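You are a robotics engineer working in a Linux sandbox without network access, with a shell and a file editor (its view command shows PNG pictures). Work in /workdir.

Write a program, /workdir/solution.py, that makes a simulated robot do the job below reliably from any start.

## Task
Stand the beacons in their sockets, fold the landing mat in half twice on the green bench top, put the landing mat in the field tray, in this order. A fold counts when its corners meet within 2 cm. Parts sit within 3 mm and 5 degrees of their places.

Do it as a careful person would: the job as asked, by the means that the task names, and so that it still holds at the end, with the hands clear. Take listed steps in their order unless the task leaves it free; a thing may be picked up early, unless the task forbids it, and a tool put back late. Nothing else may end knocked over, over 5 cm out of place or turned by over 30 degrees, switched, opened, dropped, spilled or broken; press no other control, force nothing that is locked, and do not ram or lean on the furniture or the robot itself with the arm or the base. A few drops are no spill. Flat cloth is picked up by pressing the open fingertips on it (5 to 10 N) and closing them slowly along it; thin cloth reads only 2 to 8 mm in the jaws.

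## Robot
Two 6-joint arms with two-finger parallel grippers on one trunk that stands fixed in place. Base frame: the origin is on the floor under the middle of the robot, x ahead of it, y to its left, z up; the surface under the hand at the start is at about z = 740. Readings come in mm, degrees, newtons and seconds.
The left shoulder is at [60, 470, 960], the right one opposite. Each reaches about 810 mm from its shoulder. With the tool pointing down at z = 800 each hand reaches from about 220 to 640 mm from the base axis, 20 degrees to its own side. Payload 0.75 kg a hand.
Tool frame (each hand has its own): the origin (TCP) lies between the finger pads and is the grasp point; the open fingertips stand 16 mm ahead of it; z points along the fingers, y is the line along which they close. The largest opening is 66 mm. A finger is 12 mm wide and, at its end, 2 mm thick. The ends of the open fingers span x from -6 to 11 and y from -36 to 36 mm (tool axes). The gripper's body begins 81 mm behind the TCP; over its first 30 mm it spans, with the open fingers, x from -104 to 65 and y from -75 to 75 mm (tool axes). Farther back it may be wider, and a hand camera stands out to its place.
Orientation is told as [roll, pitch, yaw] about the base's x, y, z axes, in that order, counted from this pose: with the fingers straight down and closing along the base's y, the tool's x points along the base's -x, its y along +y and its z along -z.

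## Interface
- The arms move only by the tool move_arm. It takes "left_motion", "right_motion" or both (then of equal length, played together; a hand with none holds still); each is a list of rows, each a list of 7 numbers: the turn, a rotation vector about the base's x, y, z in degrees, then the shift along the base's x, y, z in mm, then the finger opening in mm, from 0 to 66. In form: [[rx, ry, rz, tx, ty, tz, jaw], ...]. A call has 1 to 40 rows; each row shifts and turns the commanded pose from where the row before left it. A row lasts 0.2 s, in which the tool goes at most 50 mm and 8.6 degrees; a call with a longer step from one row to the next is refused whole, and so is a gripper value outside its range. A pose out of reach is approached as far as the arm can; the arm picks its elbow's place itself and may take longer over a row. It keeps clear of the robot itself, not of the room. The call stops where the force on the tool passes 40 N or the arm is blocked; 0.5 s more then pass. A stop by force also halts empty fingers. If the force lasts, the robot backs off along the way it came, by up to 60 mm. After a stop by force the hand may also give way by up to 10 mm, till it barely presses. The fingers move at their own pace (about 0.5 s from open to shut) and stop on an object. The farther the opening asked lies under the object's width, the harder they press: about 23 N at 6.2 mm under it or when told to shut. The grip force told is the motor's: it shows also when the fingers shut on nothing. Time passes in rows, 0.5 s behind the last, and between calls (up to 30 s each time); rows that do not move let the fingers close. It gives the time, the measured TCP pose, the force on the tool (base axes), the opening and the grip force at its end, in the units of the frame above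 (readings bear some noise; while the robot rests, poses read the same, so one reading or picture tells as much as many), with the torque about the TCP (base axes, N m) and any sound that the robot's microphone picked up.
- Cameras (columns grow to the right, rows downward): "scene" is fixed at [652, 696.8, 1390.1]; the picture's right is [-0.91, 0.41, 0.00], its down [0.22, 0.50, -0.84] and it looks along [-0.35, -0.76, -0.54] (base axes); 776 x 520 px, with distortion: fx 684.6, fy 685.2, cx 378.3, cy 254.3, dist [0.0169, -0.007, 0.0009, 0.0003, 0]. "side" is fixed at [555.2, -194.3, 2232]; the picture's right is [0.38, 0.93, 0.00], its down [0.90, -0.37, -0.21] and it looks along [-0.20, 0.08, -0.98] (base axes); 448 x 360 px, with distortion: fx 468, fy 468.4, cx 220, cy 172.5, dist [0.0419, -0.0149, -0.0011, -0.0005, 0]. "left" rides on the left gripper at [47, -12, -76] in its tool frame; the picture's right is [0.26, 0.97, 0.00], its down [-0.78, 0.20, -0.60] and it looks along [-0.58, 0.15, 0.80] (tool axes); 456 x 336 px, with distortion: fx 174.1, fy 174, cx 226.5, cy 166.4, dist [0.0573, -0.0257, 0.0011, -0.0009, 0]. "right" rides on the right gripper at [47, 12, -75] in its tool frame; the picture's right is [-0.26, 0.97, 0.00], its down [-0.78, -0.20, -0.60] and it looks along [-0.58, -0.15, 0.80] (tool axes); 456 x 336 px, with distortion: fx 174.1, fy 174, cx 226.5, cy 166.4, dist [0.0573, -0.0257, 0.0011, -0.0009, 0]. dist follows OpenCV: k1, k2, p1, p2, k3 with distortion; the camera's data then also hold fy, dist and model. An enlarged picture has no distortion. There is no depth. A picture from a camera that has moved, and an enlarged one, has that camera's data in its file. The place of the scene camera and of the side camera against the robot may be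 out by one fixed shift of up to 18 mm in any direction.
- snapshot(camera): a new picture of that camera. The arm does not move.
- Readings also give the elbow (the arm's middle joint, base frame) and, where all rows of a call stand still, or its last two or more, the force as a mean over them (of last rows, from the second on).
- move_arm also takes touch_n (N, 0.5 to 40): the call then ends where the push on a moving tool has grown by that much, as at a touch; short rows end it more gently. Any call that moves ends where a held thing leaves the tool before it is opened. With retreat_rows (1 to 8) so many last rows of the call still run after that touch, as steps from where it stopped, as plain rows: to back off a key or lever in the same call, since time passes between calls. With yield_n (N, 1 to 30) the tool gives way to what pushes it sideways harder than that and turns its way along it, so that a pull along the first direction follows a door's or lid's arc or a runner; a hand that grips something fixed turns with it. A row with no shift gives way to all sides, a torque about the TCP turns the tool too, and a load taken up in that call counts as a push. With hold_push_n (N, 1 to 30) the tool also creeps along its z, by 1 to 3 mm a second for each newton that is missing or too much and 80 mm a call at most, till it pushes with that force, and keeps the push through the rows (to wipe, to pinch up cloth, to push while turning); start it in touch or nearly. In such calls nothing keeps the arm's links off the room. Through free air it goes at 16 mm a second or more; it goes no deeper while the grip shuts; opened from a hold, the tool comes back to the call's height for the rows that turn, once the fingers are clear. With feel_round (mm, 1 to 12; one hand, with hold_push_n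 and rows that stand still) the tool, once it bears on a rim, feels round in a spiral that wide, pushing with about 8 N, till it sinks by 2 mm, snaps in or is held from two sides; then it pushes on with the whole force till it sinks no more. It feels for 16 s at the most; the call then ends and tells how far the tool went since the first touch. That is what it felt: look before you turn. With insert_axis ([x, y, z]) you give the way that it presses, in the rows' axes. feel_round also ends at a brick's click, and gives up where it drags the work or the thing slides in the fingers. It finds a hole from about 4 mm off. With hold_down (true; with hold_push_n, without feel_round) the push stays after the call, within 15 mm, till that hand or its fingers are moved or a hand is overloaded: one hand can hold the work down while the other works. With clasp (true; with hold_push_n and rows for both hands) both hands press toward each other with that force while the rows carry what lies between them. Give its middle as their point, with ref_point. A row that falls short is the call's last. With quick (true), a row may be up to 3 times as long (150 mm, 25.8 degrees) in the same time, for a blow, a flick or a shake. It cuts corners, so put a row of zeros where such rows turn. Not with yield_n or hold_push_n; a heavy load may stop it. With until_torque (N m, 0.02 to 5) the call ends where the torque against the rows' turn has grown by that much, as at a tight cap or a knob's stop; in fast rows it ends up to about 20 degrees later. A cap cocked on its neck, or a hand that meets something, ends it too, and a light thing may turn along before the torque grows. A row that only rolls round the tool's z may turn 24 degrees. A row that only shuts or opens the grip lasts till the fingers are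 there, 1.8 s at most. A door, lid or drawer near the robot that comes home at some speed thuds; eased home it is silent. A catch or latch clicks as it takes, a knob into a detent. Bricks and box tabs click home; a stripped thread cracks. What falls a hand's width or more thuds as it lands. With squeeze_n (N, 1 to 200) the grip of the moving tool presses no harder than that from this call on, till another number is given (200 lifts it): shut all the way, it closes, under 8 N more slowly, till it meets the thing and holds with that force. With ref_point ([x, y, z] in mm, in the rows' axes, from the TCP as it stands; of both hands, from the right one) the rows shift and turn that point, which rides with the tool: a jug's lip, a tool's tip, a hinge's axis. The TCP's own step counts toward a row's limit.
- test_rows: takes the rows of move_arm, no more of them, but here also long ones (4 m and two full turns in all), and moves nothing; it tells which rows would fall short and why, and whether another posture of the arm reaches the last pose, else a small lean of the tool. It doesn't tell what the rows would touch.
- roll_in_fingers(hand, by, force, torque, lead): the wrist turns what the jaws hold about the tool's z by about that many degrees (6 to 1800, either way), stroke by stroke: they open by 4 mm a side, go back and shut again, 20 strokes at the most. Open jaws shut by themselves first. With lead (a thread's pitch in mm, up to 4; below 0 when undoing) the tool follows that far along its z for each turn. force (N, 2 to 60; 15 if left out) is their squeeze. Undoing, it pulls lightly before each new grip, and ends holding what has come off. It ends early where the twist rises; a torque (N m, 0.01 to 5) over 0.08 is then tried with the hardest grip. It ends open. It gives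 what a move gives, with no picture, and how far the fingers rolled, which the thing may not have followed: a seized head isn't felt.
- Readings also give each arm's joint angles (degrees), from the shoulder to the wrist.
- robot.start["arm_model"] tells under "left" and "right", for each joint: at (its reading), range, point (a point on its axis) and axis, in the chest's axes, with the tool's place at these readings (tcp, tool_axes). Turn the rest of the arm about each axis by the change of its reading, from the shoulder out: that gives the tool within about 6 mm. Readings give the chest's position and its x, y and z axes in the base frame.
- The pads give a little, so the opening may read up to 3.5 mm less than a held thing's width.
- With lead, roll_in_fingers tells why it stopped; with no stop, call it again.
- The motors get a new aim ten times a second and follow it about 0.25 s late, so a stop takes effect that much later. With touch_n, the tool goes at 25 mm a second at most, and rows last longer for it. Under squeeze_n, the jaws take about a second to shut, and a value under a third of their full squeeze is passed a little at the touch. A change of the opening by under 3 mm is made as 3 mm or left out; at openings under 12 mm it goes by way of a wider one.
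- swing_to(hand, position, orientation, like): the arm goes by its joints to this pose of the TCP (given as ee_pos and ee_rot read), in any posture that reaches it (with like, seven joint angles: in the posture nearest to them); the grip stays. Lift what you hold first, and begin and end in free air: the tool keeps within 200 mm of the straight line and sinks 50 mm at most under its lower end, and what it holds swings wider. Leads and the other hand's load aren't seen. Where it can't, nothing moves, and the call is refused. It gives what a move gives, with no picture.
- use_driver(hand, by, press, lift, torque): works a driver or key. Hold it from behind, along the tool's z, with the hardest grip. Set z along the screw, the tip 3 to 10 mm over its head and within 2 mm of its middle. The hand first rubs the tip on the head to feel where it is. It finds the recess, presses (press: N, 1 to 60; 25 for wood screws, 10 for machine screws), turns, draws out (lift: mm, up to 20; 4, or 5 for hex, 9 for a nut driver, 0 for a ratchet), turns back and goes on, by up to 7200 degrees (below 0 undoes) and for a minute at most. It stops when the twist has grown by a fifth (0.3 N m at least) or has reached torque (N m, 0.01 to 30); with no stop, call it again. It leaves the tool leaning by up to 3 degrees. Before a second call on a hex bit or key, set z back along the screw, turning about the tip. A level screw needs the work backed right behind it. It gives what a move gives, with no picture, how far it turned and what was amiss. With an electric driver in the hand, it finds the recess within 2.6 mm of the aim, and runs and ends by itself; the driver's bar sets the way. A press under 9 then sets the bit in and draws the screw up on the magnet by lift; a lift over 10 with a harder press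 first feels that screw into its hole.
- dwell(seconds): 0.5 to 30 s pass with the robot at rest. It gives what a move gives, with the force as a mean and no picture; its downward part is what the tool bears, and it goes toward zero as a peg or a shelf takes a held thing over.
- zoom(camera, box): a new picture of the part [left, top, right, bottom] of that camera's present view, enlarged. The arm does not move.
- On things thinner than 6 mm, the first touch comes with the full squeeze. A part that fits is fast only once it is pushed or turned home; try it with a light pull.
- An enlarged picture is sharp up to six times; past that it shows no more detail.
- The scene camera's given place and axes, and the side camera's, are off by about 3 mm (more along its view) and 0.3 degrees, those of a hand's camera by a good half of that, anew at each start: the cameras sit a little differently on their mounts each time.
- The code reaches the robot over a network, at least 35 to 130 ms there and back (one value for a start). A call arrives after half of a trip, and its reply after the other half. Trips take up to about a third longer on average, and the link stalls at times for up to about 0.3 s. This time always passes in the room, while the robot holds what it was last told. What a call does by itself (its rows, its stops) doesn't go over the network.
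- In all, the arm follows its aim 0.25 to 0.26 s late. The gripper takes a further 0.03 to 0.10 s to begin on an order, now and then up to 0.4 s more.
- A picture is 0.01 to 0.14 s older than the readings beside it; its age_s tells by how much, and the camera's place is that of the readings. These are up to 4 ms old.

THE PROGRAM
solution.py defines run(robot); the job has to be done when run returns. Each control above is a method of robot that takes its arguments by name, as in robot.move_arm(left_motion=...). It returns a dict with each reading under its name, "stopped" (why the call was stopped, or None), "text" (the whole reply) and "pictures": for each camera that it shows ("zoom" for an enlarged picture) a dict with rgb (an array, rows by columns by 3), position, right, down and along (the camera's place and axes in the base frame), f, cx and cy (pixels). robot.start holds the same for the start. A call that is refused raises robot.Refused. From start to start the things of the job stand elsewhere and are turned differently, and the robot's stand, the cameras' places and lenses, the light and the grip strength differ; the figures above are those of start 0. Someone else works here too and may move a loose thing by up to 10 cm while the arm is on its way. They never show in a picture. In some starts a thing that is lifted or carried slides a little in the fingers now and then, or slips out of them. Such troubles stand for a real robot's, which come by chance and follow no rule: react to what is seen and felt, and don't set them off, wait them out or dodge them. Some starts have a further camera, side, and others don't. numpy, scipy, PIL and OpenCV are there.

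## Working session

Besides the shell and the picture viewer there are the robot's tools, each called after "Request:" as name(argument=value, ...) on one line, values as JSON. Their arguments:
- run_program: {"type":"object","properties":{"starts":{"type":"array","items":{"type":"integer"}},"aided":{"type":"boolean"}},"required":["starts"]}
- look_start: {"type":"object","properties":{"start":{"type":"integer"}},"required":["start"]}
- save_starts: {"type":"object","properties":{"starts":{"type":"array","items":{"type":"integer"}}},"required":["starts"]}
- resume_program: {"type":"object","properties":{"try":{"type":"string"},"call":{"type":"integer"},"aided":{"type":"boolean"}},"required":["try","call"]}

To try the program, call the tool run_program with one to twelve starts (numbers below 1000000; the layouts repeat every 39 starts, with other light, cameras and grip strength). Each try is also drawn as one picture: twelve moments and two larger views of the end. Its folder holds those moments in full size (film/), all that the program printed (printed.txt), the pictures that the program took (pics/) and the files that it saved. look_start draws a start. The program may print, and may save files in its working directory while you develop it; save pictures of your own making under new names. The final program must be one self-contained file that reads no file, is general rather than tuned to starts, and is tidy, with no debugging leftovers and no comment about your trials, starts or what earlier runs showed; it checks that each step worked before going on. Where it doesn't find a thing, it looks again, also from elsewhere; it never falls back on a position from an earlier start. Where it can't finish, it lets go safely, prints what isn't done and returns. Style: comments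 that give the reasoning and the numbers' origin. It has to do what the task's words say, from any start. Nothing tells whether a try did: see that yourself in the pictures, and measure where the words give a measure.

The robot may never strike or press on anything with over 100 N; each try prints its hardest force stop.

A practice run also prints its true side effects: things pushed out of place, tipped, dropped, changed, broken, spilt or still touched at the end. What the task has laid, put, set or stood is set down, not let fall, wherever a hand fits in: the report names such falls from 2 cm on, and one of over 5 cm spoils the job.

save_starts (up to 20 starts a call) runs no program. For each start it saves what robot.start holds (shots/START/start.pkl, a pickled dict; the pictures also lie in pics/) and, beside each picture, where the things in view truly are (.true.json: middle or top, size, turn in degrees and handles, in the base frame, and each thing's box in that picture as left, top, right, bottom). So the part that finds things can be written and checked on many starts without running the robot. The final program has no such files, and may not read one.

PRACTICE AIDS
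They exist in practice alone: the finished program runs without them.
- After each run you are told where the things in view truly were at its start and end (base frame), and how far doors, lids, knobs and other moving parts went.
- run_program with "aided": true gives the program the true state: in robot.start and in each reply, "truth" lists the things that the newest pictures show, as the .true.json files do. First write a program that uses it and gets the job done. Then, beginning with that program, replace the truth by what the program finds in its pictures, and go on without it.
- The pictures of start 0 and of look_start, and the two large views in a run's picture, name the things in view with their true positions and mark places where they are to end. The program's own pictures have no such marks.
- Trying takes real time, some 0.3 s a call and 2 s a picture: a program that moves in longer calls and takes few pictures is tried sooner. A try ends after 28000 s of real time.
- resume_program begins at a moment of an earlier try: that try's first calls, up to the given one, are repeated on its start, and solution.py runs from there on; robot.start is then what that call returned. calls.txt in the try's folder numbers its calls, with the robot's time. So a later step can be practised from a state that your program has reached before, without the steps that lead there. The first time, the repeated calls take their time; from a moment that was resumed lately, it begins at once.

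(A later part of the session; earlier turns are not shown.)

```bash
cd /workdir && cat src/20_vision.py; cat build.py
```

```text
# ---------------------------------------------------------------- pictures

GREEN, ORANGE, YELLOW, AMBER = range(4)   # bench, mat, sockets, beacon domes


class View:
    """A picture with its camera. `blind` marks pixels that show the robot itself."""

    def __init__(self, picture, name=""):
        self.name = name
        self.rgb = np.asarray(picture["rgb"])
        self.eye = np.array(picture["position"], float)
        self.axes = np.array([picture["right"], picture["down"], picture["along"]], float)
        self.f = np.array([picture["f"], picture.get("fy", picture["f"])], float)
        self.centre = np.array([picture["cx"], picture["cy"]], float)
        self.dist = np.array(picture.get("dist", np.zeros(5)), float)
        self.size = np.array(self.rgb.shape[1::-1])
        self.blind = np.zeros(self.rgb.shape[:2], bool)

    def correct(self, R, shift, pivot):
        """Turn the camera about `pivot` and shift it."""
        self.eye = pivot + shift + R @ (self.eye - pivot)
        self.axes = self.axes @ R.T

    def project(self, points):
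        q = (np.asarray(points, float) - self.eye) @ self.axes.T
        x, y = (q[..., k] / np.maximum(q[..., 2], 1e-3) for k in (0, 1))
        k1, k2, p1, p2, k3 = self.dist
        r = np.minimum(x * x + y * y, 3.0)    # the lens model folds back outside the picture
        gain = 1 + r * (k1 + r * (k2 + r * k3))
        uv = np.stack([x * gain + 2 * p1 * x * y + p2 * (r + 2 * x * x),
                       y * gain + p1 * (r + 2 * y * y) + 2 * p2 * x * y], -1) * self.f + self.centre
        return np.where((q[..., 2:] > 5) & (np.abs(x) + np.abs(y) < 6)[..., None], uv, -1e4)

    def rays(self, uv):
        K = np.array([[self.f[0], 0, self.centre[0]], [0, self.f[1], self.centre[1]], [0, 0, 1]])
        flat = cv2.undistortPoints(np.array(uv, float).reshape(-1, 1, 2), K, self.dist).reshape(-1, 2)
        return np.c_[flat, np.ones(len(flat))] @ self.axes

    def on_plane(self, uv, z=BENCH):
        d = self.rays(uv)
        return self.eye + d * ((z - self.eye[2]) / np.minimum(d[:, 2], -1e-3))[:, None]

    def inside(self, uv, margin=2):
        return ((uv >= margin) & (uv <= self.size - 1 - margin)).all(-1)

    def sees(self, points):
        uv = self.project(points)
        return self.inside(uv) & (self.sample(self.blind, uv) == 0)

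    @staticmethod
    def sample(image, uv):
        uv = np.asarray(uv, np.float32)
        grid = uv.reshape(len(uv), -1, 2)
        got = cv2.remap(np.asarray(image, np.float32), grid[..., 0], grid[..., 1], cv2.INTER_LINEAR,
                        borderMode=cv2.BORDER_REPLICATE)
        return got.reshape(uv.shape[:-1] + image.shape[2:])

    @cached_property
    def smooth(self):
        return balanced(cv2.GaussianBlur(self.rgb.astype(np.float32), (0, 0), 0.8))

    @cached_property
    def masks(self):
        return colour_masks(self.smooth)

    @cached_property
    def levels(self):
        """For each colour a measure that is linear in the pixel, so its steepest step is the edge."""
        r, g, b = np.moveaxis(self.smooth, 2, 0)
        return [2 * g - r - b, r - g, (r + g) / 2 - b, r - b]

    def edges_along(self, colour, uv, normal, reach):
        """From each pixel, the distance along its normal to the nearest place where the colour
        ends (nan where there is none within reach)."""
        t = np.arange(-reach - 3, reach + 4.0)
        line = uv[:, None] + normal[:, None] * t[:, None]
        level, there = self.sample(self.levels[colour], line), self.sample(self.masks[colour], line) > 0.5
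        bad = (self.sample(self.blind, line) > 0) | ~self.inside(line, 1)
        step = level[:, :-2] - level[:, 2:]
        before, here, after = step[:, 1:-3], step[:, 2:-2], step[:, 3:-1]
        ok = ((here >= before) & (here > after) & (here > np.maximum(0.2 * level[:, :-6], 4))
              & (there[:, :-6] | there[:, 1:-5]) & ~(there[:, 5:-1] & there[:, 6:]) & ~bad[:, :-6] & ~bad[:, 6:])
        offset = t[3:-3] + 0.5 * (before - after) / np.minimum(before + after - 2 * here, -1e-6)
        best = np.where(ok, np.abs(offset), np.inf).argmin(1)
        rows = np.arange(len(uv))
        return np.where(ok[rows, best], offset[rows, best], np.nan)


def log_ratios(rgb):
    """u = log(green / red) and v = log(green / blue), which brightness leaves alone, and the brightness."""
    r, g, b = np.moveaxis(np.asarray(rgb, np.float32) + 8, -1, 0)
    return np.log(g / r), np.log(g / b), np.maximum(r, g)


def balanced(rgb):
    """The picture without its camera's colour cast. A cast moves all colours along u + v = 0, and
    the bench, at (0.30, 0.14) in neutral light, shows by how much."""
    u, v, top = log_ratios(rgb[::4, ::4])
    bench = (u + v > 0.27) & (u > 0) & (v > -0.2) & (v < 0.5) & (top > 42)
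    cast = np.median((u - v)[bench]) / 2 - 0.08 if bench.mean() > 0.03 else 0.0
    return rgb * np.exp([cast, 0.0, -cast], dtype=np.float32)


def colour_masks(rgb):
    """Colour classes: the bench lies at u + v = 0.44, the mat at (-0.75, 0.65), the domes at
    u = -0.44 and the sockets at u = -0.2, both with v over 0.7."""
    u, v, top = log_ratios(rgb)
    return [(u + v > 0.27) & (u > 0.08) & (v > -0.1) & (v < 0.4) & (top > 42),
            (u < -0.42) & (v > 0.25) & (v < -1.45 * u) & (top > 75),
            (u > -0.33) & (u < 0) & (v > 0.5) & (top > 55),
            (u <= -0.29) & (v > 0.5) & (v > -1.55 * u) & (top > 48)]


def finger_shadow(view, pose, opening):
    """Pixels of a hand's picture that its own fingers cover: hulls of the tapering fingers, with
    a margin for the camera's mount."""
    mask = np.zeros(view.rgb.shape[:2], np.uint8)
    hull = np.array([(x, y, z) for xs, ys, z in (((-7, 8), (-1, 3), 17), ((-14, 19), (-1, 27), -45),
                                                 ((-14, 19), (-1, 27), -80)) for x in xs for y in ys], float)
    for sign in (-1, 1):
        points = (hull + [0, opening / 2, 0]) * [1, sign, 1]
        q = (points @ pose.R.T + pose.p - view.eye) @ view.axes.T
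        uv = q[:, :2] / np.maximum(q[:, 2:], 4) * view.f + view.centre
        cv2.fillConvexPoly(mask, cv2.convexHull(np.clip(uv, -5e3, 5e3).astype(np.int32)), 1)
    return cv2.dilate(mask, np.ones((9, 9), np.uint8)) > 0


def arm_shadow(view, balls):
    """Pixels whose sight of the bench the arms or the stand cut off (worked out on a coarse grid)."""
    w, h = view.size
    u, v = np.meshgrid(np.arange(2, w, 4.0), np.arange(2, h, 4.0))
    cut = hidden(view.eye, view.on_plane(np.c_[u.ravel(), v.ravel()]), balls).reshape(u.shape)
    return cv2.resize(cut.astype(np.uint8), (int(w), int(h)), interpolation=cv2.INTER_NEAREST) > 0


# A mark is a point on an edge where a colour ends: x, y, foot and top height of the wall that it
# belongs to (equal for flat edges), the normal (x, y) out of the colour, and the colour.

def edge_marks(view, colour, spacing=5.0):
    """Marks for the edges of a colour in a picture, taken to lie on the bench."""
    mask = cv2.morphologyEx(view.masks[colour].astype(np.uint8), cv2.MORPH_OPEN, np.ones((3, 3), np.uint8))
    rims = [c[:, 0].astype(float) for c in cv2.findContours(mask, cv2.RETR_LIST, cv2.CHAIN_APPROX_NONE)[0]
            if len(c) > 60]
    if not rims:
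        return np.zeros((0, 7))
    uv = np.vstack(rims)
    run = np.vstack([np.roll(c, -3, 0) - np.roll(c, 3, 0) for c in rims])
    straight = norm(run) > 5
    uv, normal = uv[straight], left_of(run[straight]) / norm(run[straight])[:, None]
    offset = view.edges_along(colour, uv, normal, 3)
    found = np.isfinite(offset)
    if not found.any():
        return np.zeros((0, 7))
    uv, normal = uv[found] + normal[found] * offset[found, None], normal[found]
    points = view.on_plane(uv, BENCH + 0.5)
    outward = left_of((view.on_plane(uv + left_of(normal), BENCH + 0.5) - points)[:, :2])
    outward *= np.sign((outward * (view.on_plane(uv + normal, BENCH + 0.5) - points)[:, :2]).sum(1))[:, None]
    marks = np.c_[points, points[:, 2], outward / np.maximum(norm(outward), 1e-9)[:, None], np.full(len(uv), colour)]
    return marks[np.unique(np.round(marks[:, :2] / spacing), axis=0, return_index=True)[1]]


def marks_in_picture(view, marks):
    """The marks' points as the camera sees them (a wall's foot where its face shows, else its
    top), their pixels, their normals in the picture and the pixels per mm across them."""
    outward = np.c_[marks[:, 4:6], np.zeros(len(marks))]
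    facing = ((view.eye[:2] - marks[:, :2]) * outward[:, :2]).sum(1) > 0
    points = np.c_[marks[:, :2], np.where(facing == (marks[:, 6] != GREEN), marks[:, 2], marks[:, 3])]
    uv = view.project(points)
    normal = left_of(view.project(points + np.cross(UP, outward)) - uv)
    normal /= np.maximum(norm(normal), 1e-9)[:, None]
    scale = (normal * (view.project(points + outward) - uv)).sum(1)
    return points, uv, normal * np.sign(scale)[:, None], np.abs(scale)


class Fit(NamedTuple):
    """A camera's correction (turn vector, shift), its standard errors, and which marks were in
    sight and which of those were met."""
    turn: np.ndarray
    shift: np.ndarray
    spread: np.ndarray
    in_sight: np.ndarray
    met: np.ndarray


def locate(view, marks, pivot, doubt, reaches=(30, 24, 16, 10, 6, 4, 4), slack=1.0, first=(0, 0, 0)):
    """The correction of a view's camera that lays the marks on the picture's edges. `doubt` holds
    the prior errors of the turn and of the shift; `slack` is how far (mm) a good mark may be off."""
    view.masks, view.levels     # worked out once, before the view is copied
    start, x = copy.copy(view), np.r_[first, np.zeros(3)]
    prior = np.diag(1 / np.concatenate([np.broadcast_to(d, 3) for d in doubt])**2.0)
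    information = prior

    def moved(by):
        other = copy.copy(start)
        other.correct(turn(by[:3]), by[3:], pivot)
        return other

    for reach in reaches:
        points, uv, normal, scale = marks_in_picture(moved(x), marks)
        in_sight = view.inside(uv, 4) & (view.sample(view.blind, uv) == 0)
        offset = np.full(len(marks), np.nan)
        for colour in np.unique(marks[in_sight, 6]).astype(int):
            some = in_sight & (marks[:, 6] == colour)
            offset[some] = view.edges_along(colour, uv[some], normal[some], reach)
        met = np.isfinite(offset)
        if met.sum() < 10:
            met[:] = False
            break
        points, normal, goal = points[met], normal[met], (uv + normal * offset[:, None])[met]
        noise = np.hypot(0.5, slack * scale[met])
        for _ in range(4):
            now = moved(x).project(points)
            miss = ((goal - now) * normal).sum(1)
            J = np.stack([((moved(x + d).project(points) - now) * normal).sum(1) / 0.05 for d in 0.05 * np.eye(6)], 1)
            # Geman-McClure weights drop raised cloth and wrong matches; neighbouring marks err
            # alike, so each counts as a tenth of a measurement.
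            weight = 0.1 / noise**2 / (1 + (miss / np.maximum(noise, reach / 6))**2)**2
            information = J.T @ (J * weight[:, None]) + prior
            x = x + np.linalg.solve(information, J.T @ (weight * miss) - prior @ x)
        met[met] = np.abs(miss) < 2 * noise
    return Fit(x[:3], x[3:], np.sqrt(np.diag(np.linalg.inv(information))), in_sight, met)


class Plan:
    """The bench seen from straight above at 1 mm a pixel, pieced together from views; the first
    view that shows a place paints it."""

    def __init__(self, views, low, high, z=BENCH + 1):
        self.low = np.floor(low)
        x, y = np.meshgrid(*(np.arange(a, b) for a, b in zip(self.low, high)))
        points = np.dstack([x, y, np.full(x.shape, z)])
        self.rgb, self.known = np.zeros(points.shape, np.float32), np.zeros(x.shape, bool)
        for view in views:
            uv = view.project(points)
            new = view.inside(uv) & (view.sample(view.blind, uv) == 0) & ~self.known
            self.rgb[new] = view.sample(view.smooth, uv)[new]
            self.known |= new
        self.masks = [mask & self.known for mask in colour_masks(self.rgb)]

    def at(self, image, xy):
        return View.sample(image, np.asarray(xy) - self.low)


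def disc(radius):
    return cv2.getStructuringElement(cv2.MORPH_ELLIPSE, (2 * radius + 1, 2 * radius + 1))


def morph(mask, operation, radius):
    return cv2.morphologyEx(mask.astype(np.uint8), operation, disc(radius)) > 0
#!/usr/bin/env python3
"""build.py [final] [extra files]: joins src/ into solution.py"""
import sys, glob, re
final = 'final' in sys.argv
extra = [a for a in sys.argv[1:] if a.endswith('.py')]
out = ''
for f in sorted(glob.glob('/workdir/src/*.py')):
    if final and '_dev' in f: continue
    out += open(f).read()
for f in extra: out += '\n\n' + open(f).read()
if final: out = ''.join(l for l in out.splitlines(True) if '#DEV' not in l)
dest = '/workdir/dev/lib.py' if 'lib' in sys.argv else '/workdir/solution.py'
open(dest, 'w').write(out); compile(out, dest, 'exec'); print(dest, len(out.splitlines()), 'lines')
```

```bash
cd /workdir && ./build.py lib >/dev/null; for s in 1 17 3 6 7 20 11 14 16 19 24 33; do echo "== $s"; grep -hE "^(VAR|FOLD1|F2=|IN=|GAVE)" runs/030_start$s/log.txt | cut -c1-200; done; python3 dev/kv.py 6 320 0,1 $(ls runs/030_start*/k*_F2.pkl)
```

```text
== 1
VAR inset 13.0 low 9 jaws2 66.0 second (11, 14, 40) over 58
GAVE UP the beacons would not go into their sockets
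== 17
VAR inset 13.0 low 4 jaws2 66.0 second (6, 22, 54) over 58
FOLD1 err [-1, -1, 1] [13, 15, 11] open 0.44
F2= [[1, -1, 2], [8, 15, 1], [-9, -5, 15], [-1, -8, 0]] at [419, 99] spread 30 flat 26 open 0.19
IN= [[-25, 7, 6], [20, 14, 13], [10, -15, 16], [-4, -6, 4]] at [477, -422] spread 46 flat 46 open 0.15
== 3
VAR inset 13.0 low 9 jaws2 66.0 second (9, 3, 0) over 44
FOLD1 err [3, -4, 6] [9, 12, 6] open 0.45
F2= [[8, -13, 1], [-8, 27, 9], [-7, 2, 15], [8, -15, 0]] at [433, 93] spread 46 flat 45 open 0.21
IN= [[-21, 5, 4], [19, 11, 4], [20, -9, 16], [-18, -7, 4]] at [467, -422] spread 44 flat 42 open 0.17
== 6
VAR inset 13.0 low 4 jaws2 56.0 second (11, 14, 40) over 44
FOLD1 err [-2, -9, 2] [-5, 0, 1] open 0.43
F2= [[-26, 13, 0], [14, -8, 4], [28, -15, 9], [-15, 10, 0]] at [401, 72] spread 61 flat 60 open 0.2
IN= [[-25, 5, 5], [8, -1, 8], [29, -14, 15], [-12, 10, 4]] at [473, -417] spread 59 flat 58 open 0.17
== 7
VAR inset 13.0 low 9 jaws2 56.0 second (6, 22, 54) over 58
FOLD1 err [-2, -11, 7] [0, 16, 5] open 0.45
F2= [[2, -2, 1], [-10, 1, 3], [3, 1, 8], [6, 1, 0]] at [423, 61] spread 16 flat 16 open 0.19
IN= [[4, -2, 5], [-9, 0, 5], [5, -4, 15], [-1, 7, 4]] at [494, -408] spread 18 flat 15 open 0.18
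== 20
VAR inset 13.0 low 4 jaws2 56.0 second (9, 3, 0) over 58
FOLD1 err [-7, -5, 11] [-18, 0, 6] open 0.46
F2= [[4, -6, 1], [-16, 6, 16], [3, 7, 11], [9, -6, 0]] at [429, 85] spread 32 flat 28 open 0.22
IN= [[-8, -4, 4], [-10, 9, 17], [9, 5, 13], [9, -11, 4]] at [492, -452] spread 31 flat 28 open 0.2
== 11
VAR inset 9.0 low 9 jaws2 66.0 second (11, 14, 40) over 44
FOLD1 err [1, -5, 1] [-5, 6, 13] open 0.47
F2= [[5, -4, 1], [-6, 10, 9], [-7, -3, 15], [7, -3, 0]] at [420, 68] spread 21 flat 18 open 0.2
IN= [[-6, 11, 4], [2, 16, 9], [18, -16, 18], [-15, -10, 4]] at [440, -378] spread 39 flat 36 open 0.16
== 14
VAR inset 9.0 low 4 jaws2 66.0 second (6, 22, 54) over 44
FOLD1 err [17, -7, 0] [15, 15, 8] open 0.46
F2= [[16, 14, 0], [-3, 12, 16], [-16, -36, 2], [4, 10, 0]] at [381, 72] spread 59 flat 59 open 0.2
IN= [[-6, 25, 4], [10, 3, 18], [-2, -37, 9], [-2, 9, 4]] at [427, -446] spread 62 flat 62 open 0.17
== 16
VAR inset 9.0 low 9 jaws2 66.0 second (9, 3, 0) over 58
FOLD1 err [-5, -10, 4] [20, 8, 11] open 0.42
F2= [[21, 6, 4], [6, 50, 5], [-39, -74, 25], [13, 17, 0]] at [367, 45] spread 133 flat 132 open 0.21
GAVE UP fold 2
== 19
VAR inset 9.0 low 4 jaws2 56.0 second (11, 14, 40) over 58
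FOLD1 err [-2, -8, 3] [12, 9, 2] open 0.47
F2= [[-8, -14, 1], [5, 30, 4], [4, 2, 8], [0, -19, 0]] at [433, 88] spread 50 flat 49 open 0.22
IN= [[-26, -1, 6], [-10, 44, 5], [39, -18, 7], [-3, -26, 4]] at [460, -393] spread 79 flat 79 open 0.21
== 24
VAR inset 9.0 low 9 jaws2 56.0 second (6, 22, 54) over 44
FOLD1 err [-2, -4, 7] [-17, 4, 1] open 0.45
F2= [[-8, 25, 0], [-5, -33, 20], [7, -14, 5], [6, 22, 0]] at [405, 72] spread 62 flat 59 open 0.18
IN= [[-15, 19, 5], [8, -22, 39], [17, -18, 6], [-9, 21, 4]] at [479, -416] spread 59 flat 50 open 0.16
== 33
VAR inset 9.0 low 4 jaws2 56.0 second (9, 3, 0) over 44
FOLD1 err [2, -13, 4] [22, 6, 5] open 0.39
F2= [[11, -19, 5], [-14, 40, 0], [-12, -11, 6], [16, -10, 0]] at [358, 105] spread 64 flat 64 open 0.21
IN= [[12, -10, 9], [-32, 35, 10], [10, -11, 8], [9, -14, 4]] at [448, -393] spread 64 flat 64 open 0.19
```

View /workdir/view/a.png

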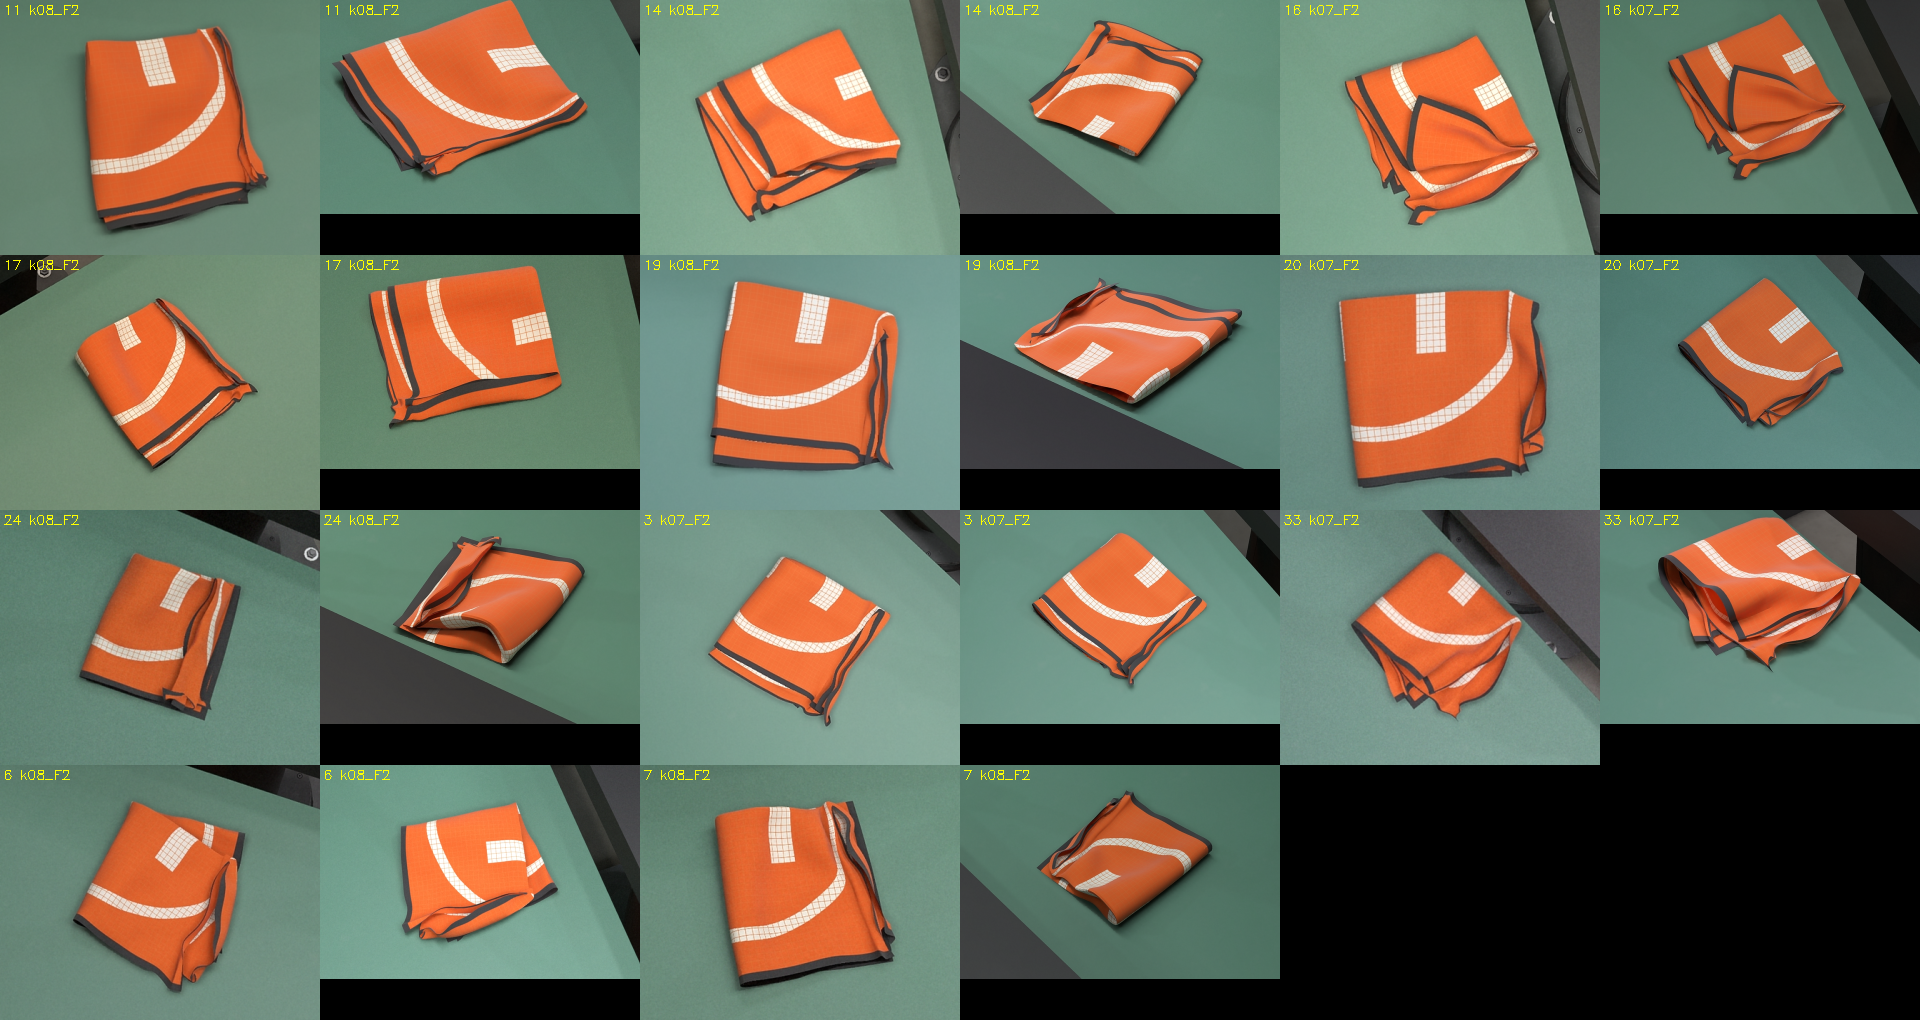

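```bash
cd /workdir && for s in 1 17 3 6 7 20 11 14 16 19 24 33; do echo "== $s"; grep -hE "^(PINCH|LAID|HANG1|HALF|BEFORE|FOLD1)" runs/040_start$s/log.txt | head -7 | cut -c1-170; done; python3 dev/kv.py 6 320 0,1 $(ls runs/040_start*/k*_HALF.pkl)
```

```text
== 1
PINCH [('left', 1.5, 21.0, 15, [323, 209, 759]), ('right', 1.5, 21.1, 15, [363, -91, 758])]
LAID [[293, 186, 130], [284, -167, 105], [545, -174, 0], [543, 160, 0]] tips [[288, 177, 120], [290, -158, 118]] far 333 open 0.7
HANG1 [[239, 286, 357], [221, -59, 339], [272, -64, 56], [263, 252, 51]] tips [[232, 277, 346], [231, -40, 346]] far 315 open 0.12
HALF [[565, 294, 128], [557, -50, 99], [308, -55, 8], [350, 248, 0]] tips [[559, 286, 118], [562, -43, 117]] far 305 open 0.66
BEFORE [[349, 257, 20], [316, -48, 1], [304, -55, 0], [358, 257, 0]] tips [[343, 249, 10], [309, -36, 10]] far 316 open 0.38
FOLD1 err [-46, 10, 2] [27, 14, -4] open 0.41
== 17
PINCH [('left', 1.8, 21.9, 15, [343, 252, 760]), ('right', 1.8, 21.8, 14, [334, -46, 760])]
LAID [[288, 188, 134], [288, -174, 117], [533, -171, 0], [528, 171, 1]] tips [[288, 179, 126], [287, -158, 124]] far 341 open 0.68
HANG1 [[232, 289, 354], [231, -62, 342], [258, -69, 55], [256, 260, 44]] tips [[232, 279, 346], [230, -43, 346]] far 328 open 0.1
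HALF [[565, 297, 125], [567, -60, 105], [325, -64, 3], [329, 267, 16]] tips [[561, 285, 119], [561, -43, 114]] far 330 open 0.67
BEFORE [[340, 262, 15], [328, -63, 2], [321, -63, 1], [331, 270, 0]] tips [[336, 252, 7], [327, -47, 7]] far 332 open 0.41
FOLD1 err [5, 3, 4] [6, -2, 0] open 0.41
PINCH [('right', 2.0, 22.4, 4, [442, -29, 756])]
== 3
PINCH [('left', 1.6, 20.2, 18, [274, 203, 759]), ('right', 1.6, 20.0, 15, [364, -96, 761])]
LAID [[289, 187, 121], [273, -158, 120], [524, -177, 0], [559, 155, 0]] tips [[287, 174, 113], [288, -153, 122]] far 333 open 0.74
HANG1 [[235, 293, 356], [215, -46, 342], [241, -56, 47], [250, 272, 38]] tips [[232, 277, 349], [230, -41, 348]] far 328 open 0.12
HALF [[559, 295, 126], [556, -54, 111], [300, -60, 14], [300, 261, 0]] tips [[560, 285, 118], [561, -45, 114]] far 321 open 0.72
BEFORE [[313, 258, 16], [297, -53, 4], [294, -59, 4], [305, 263, 0]] tips [[313, 246, 7], [308, -47, 9]] far 322 open 0.42
FOLD1 err [4, -1, 14] [7, 1, -4] open 0.44
PINCH [('right', 2.2, 20.1, 2, [392, -68, 757])]
== 6
PINCH [('left', 1.6, 18.6, 17, [293, 311, 760]), ('right', 1.6, 18.1, 15, [302, 10, 759])]
LAID [[284, 189, 139], [284, -167, 111], [532, -159, 1], [509, 176, 0]] tips [[284, 178, 134], [290, -156, 124]] far 335 open 0.64
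HANG1 [[235, 290, 351], [226, -59, 334], [275, -61, 62], [260, 246, 48]] tips [[232, 278, 345], [231, -42, 345]] far 307 open 0.09
HALF [[563, 296, 125], [559, -53, 100], [315, -60, 0], [338, 273, 18]] tips [[561, 283, 119], [562, -42, 114]] far 333 open 0.67
BEFORE [[345, 272, 13], [310, -55, 0], [315, -61, 0], [338, 280, 7]] tips [[342, 261, 4], [321, -44, 8]] far 341 open 0.38
FOLD1 err [6, -2, 6] [-3, 6, 1] open 0.38
PINCH [('right', 1.6, 18.4, 4, [450, -15, 761])]
== 7
PINCH [('left', 1.6, 19.9, 14, [325, 283, 759]), ('right', 1.6, 19.9, 17, [338, -17, 757])]
LAID [[295, 186, 124], [282, -168, 118], [551, -177, 0], [553, 161, 0]] tips [[292, 175, 117], [287, -154, 122]] far 337 open 0.72
HANG1 [[240, 293, 355], [224, -51, 340], [261, -61, 52], [273, 262, 41]] tips [[232, 278, 348], [230, -40, 345]] far 323 open 0.11
HALF [[561, 298, 122], [557, -56, 108], [305, -59, 2], [320, 271, 25]] tips [[558, 286, 114], [561, -44, 116]] far 330 open 0.68
BEFORE [[330, 273, 17], [304, -54, 2], [306, -60, 1], [321, 283, 3]] tips [[328, 263, 9], [310, -39, 9]] far 343 open 0.38
FOLD1 err [0, -7, 2] [16, 2, 1] open 0.41
== 20
PINCH [('left', 1.9, 19.8, 17, [340, 243, 760]), ('right', 1.5, 20.7, 18, [327, -49, 760])]
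LAID [[290, 180, 132], [283, -167, 109], [546, -170, 7], [543, 164, 1]] tips [[290, 174, 123], [293, -154, 120]] far 333 open 0.69
HANG1 [[225, 281, 355], [222, -51, 335], [285, -52, 52], [266, 256, 41]] tips [[229, 278, 345], [230, -39, 347]] far 309 open 0.13
HALF [[563, 290, 124], [549, -49, 93], [304, -54, 0], [364, 242, 1]] tips [[561, 281, 115], [559, -44, 113]] far 302 open 0.69
BEFORE [[362, 261, 19], [294, -44, 0], [298, -55, 0], [374, 236, 1]] tips [[359, 253, 9], [307, -36, 9]] far 301 open 0.39
FOLD1 err [-24, 38, 17] [9, 10, 1] open 0.43
== 11
PINCH [('left', 1.3, 18.7, 13, [305, 278, 761]), ('right', 1.7, 19.2, 16, [294, -25, 761])]
LAID [[288, 184, 121], [290, -173, 121], [557, -177, 0], [557, 167, 0]] tips [[289, 178, 121], [290, -156, 120]] far 343 open 0.75
HANG1 [[227, 283, 348], [231, -63, 349], [261, -68, 43], [246, 259, 30]] tips [[230, 278, 347], [230, -43, 348]] far 327 open 0.11
HALF [[563, 292, 116], [558, -58, 111], [289, -66, 9], [289, 260, 0]] tips [[561, 287, 116], [561, -44, 116]] far 325 open 0.75
BEFORE [[305, 254, 10], [290, -64, 9], [281, -68, 7], [300, 256, 0]] tips [[302, 246, 10], [293, -48, 9]] far 324 open 0.43
FOLD1 err [5, 6, 5] [2, 2, 1] open 0.44
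PINCH [('right', 2.3, 19.3, 3, [393, -47, 762])]
== 14
PINCH [('left', 1.6, 17.4, 14, [326, 221, 759]), ('right', 1.6, 17.8, 13, [303, -86, 759])]
LAID [[284, 187, 152], [288, -171, 125], [531, -166, 1], [521, 185, 0]] tips [[287, 179, 143], [287, -159, 131]] far 351 open 0.68
HANG1 [[229, 288, 354], [229, -55, 342], [270, -69, 58], [249, 269, 39]] tips [[231, 281, 345], [230, -44, 348]] far 339 open 0.12
HALF [[559, 296, 127], [562, -55, 110], [312, -71, 3], [312, 271, 14]] tips [[560, 289, 116], [563, -45, 118]] far 342 open 0.72
BEFORE [[317, 262, 18], [320, -71, 1], [316, -72, 0], [311, 270, 5]] tips [[319, 253, 8], [322, -58, 6]] far 342 open 0.41
FOLD1 err [-13, 1, 7] [10, -4, 0] open 0.43
PINCH [('right', 1.6, 17.5, 8, [456, -13, 763])]
== 16
PINCH [('left', 0.0, 25.8, 16, [277, 282, 760]), ('right', 1.8, 19.5, 16, [345, -5, 758])]
PINCH [('left', 1.8, 20.2, 16, [293, 283, 760])]
LAID [[289, 176, 133], [290, -176, 120], [506, -160, 0], [486, 188, 0]] tips [[289, 174, 120], [290, -156, 122]] far 348 open 0.57
HANG1 [[234, 281, 359], [234, -62, 338], [273, -44, 88], [258, 277, 93]] tips [[232, 279, 346], [232, -43, 347]] far 321 open 0.09
HALF [[560, 286, 130], [563, -57, 99], [375, -35, 16], [382, 290, 9]] tips [[560, 285, 116], [559, -42, 112]] far 324 open 0.53
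BEFORE [[325, 278, 22], [374, -31, 1], [358, -39, 0], [393, 312, 13]] tips [[325, 276, 9], [362, -12, 1]] far 352 open 0.33
FOLD1 err [-79, -33, -5] [19, 7, 1] open 0.34
== 19
PINCH [('left', 1.8, 23.1, 16, [306, 217, 760]), ('right', 1.8, 23.5, 15, [354, -84, 760])]
LAID [[287, 183, 129], [288, -172, 113], [552, -172, 0], [548, 172, 0]] tips [[289, 176, 121], [291, -157, 119]] far 343 open 0.74
HANG1 [[224, 283, 357], [225, -59, 343], [259, -66, 51], [251, 261, 40]] tips [[229, 280, 347], [229, -41, 347]] far 326 open 0.12
HALF [[563, 291, 124], [564, -56, 112], [318, -73, 13], [308, 248, 0]] tips [[561, 284, 115], [564, -42, 120]] far 321 open 0.69
BEFORE [[320, 239, 19], [316, -77, 3], [311, -78, 3], [314, 245, 3]] tips [[320, 231, 9], [320, -63, 6]] far 322 open 0.42
FOLD1 err [4, 5, 1] [5, -1, 0] open 0.44
PINCH [('right', 1.8, 22.9, 4, [444, -50, 760])]
== 24
PINCH [('left', 1.6, 20.0, 14, [362, 260, 760]), ('right', 1.6, 19.7, 16, [290, -37, 760])]
LAID [[287, 186, 125], [282, -170, 116], [547, -173, 0], [550, 169, 0]] tips [[289, 178, 121], [289, -158, 119]] far 341 open 0.74
HANG1 [[227, 284, 350], [221, -54, 347], [281, -57, 58], [246, 265, 38]] tips [[231, 278, 347], [230, -42, 348]] far 324 open 0.12
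HALF [[562, 297, 121], [556, -56, 114], [310, -67, 0], [304, 265, 10]] tips [[561, 288, 118], [562, -43, 119]] far 332 open 0.72
BEFORE [[319, 269, 15], [305, -64, 6], [308, -66, 0], [311, 275, 2]] tips [[319, 260, 9], [315, -54, 8]] far 340 open 0.39
FOLD1 err [10, 1, 11] [2, 1, 1] open 0.4
PINCH [('right', 2.1, 20.0, 3, [377, -79, 759])]
== 33
PINCH [('left', 1.4, 22.9, 13, [316, 313, 759]), ('right', 1.7, 22.6, 17, [283, 17, 758])]
LAID [[288, 183, 121], [282, -170, 114], [553, -179, 11], [546, 158, 0]] tips [[291, 178, 116], [289, -157, 120]] far 337 open 0.71
HANG1 [[227, 280, 350], [223, -54, 341], [273, -66, 46], [244, 251, 33]] tips [[230, 274, 345], [230, -42, 347]] far 319 open 0.1
HALF [[562, 296, 123], [555, -53, 106], [305, -61, 0], [339, 263, 23]] tips [[561, 286, 119], [564, -42, 117]] far 326 open 0.69
BEFORE [[353, 261, 14], [299, -55, 4], [302, -61, 0], [346, 260, 14]] tips [[352, 253, 10], [310, -44, 10]] far 323 open 0.4
FOLD1 err [23, 0, 1] [-1, 4, 0] open 0.41
PINCH [('right', 0.0, 12.6, 3, [443, -49, 760])]
```

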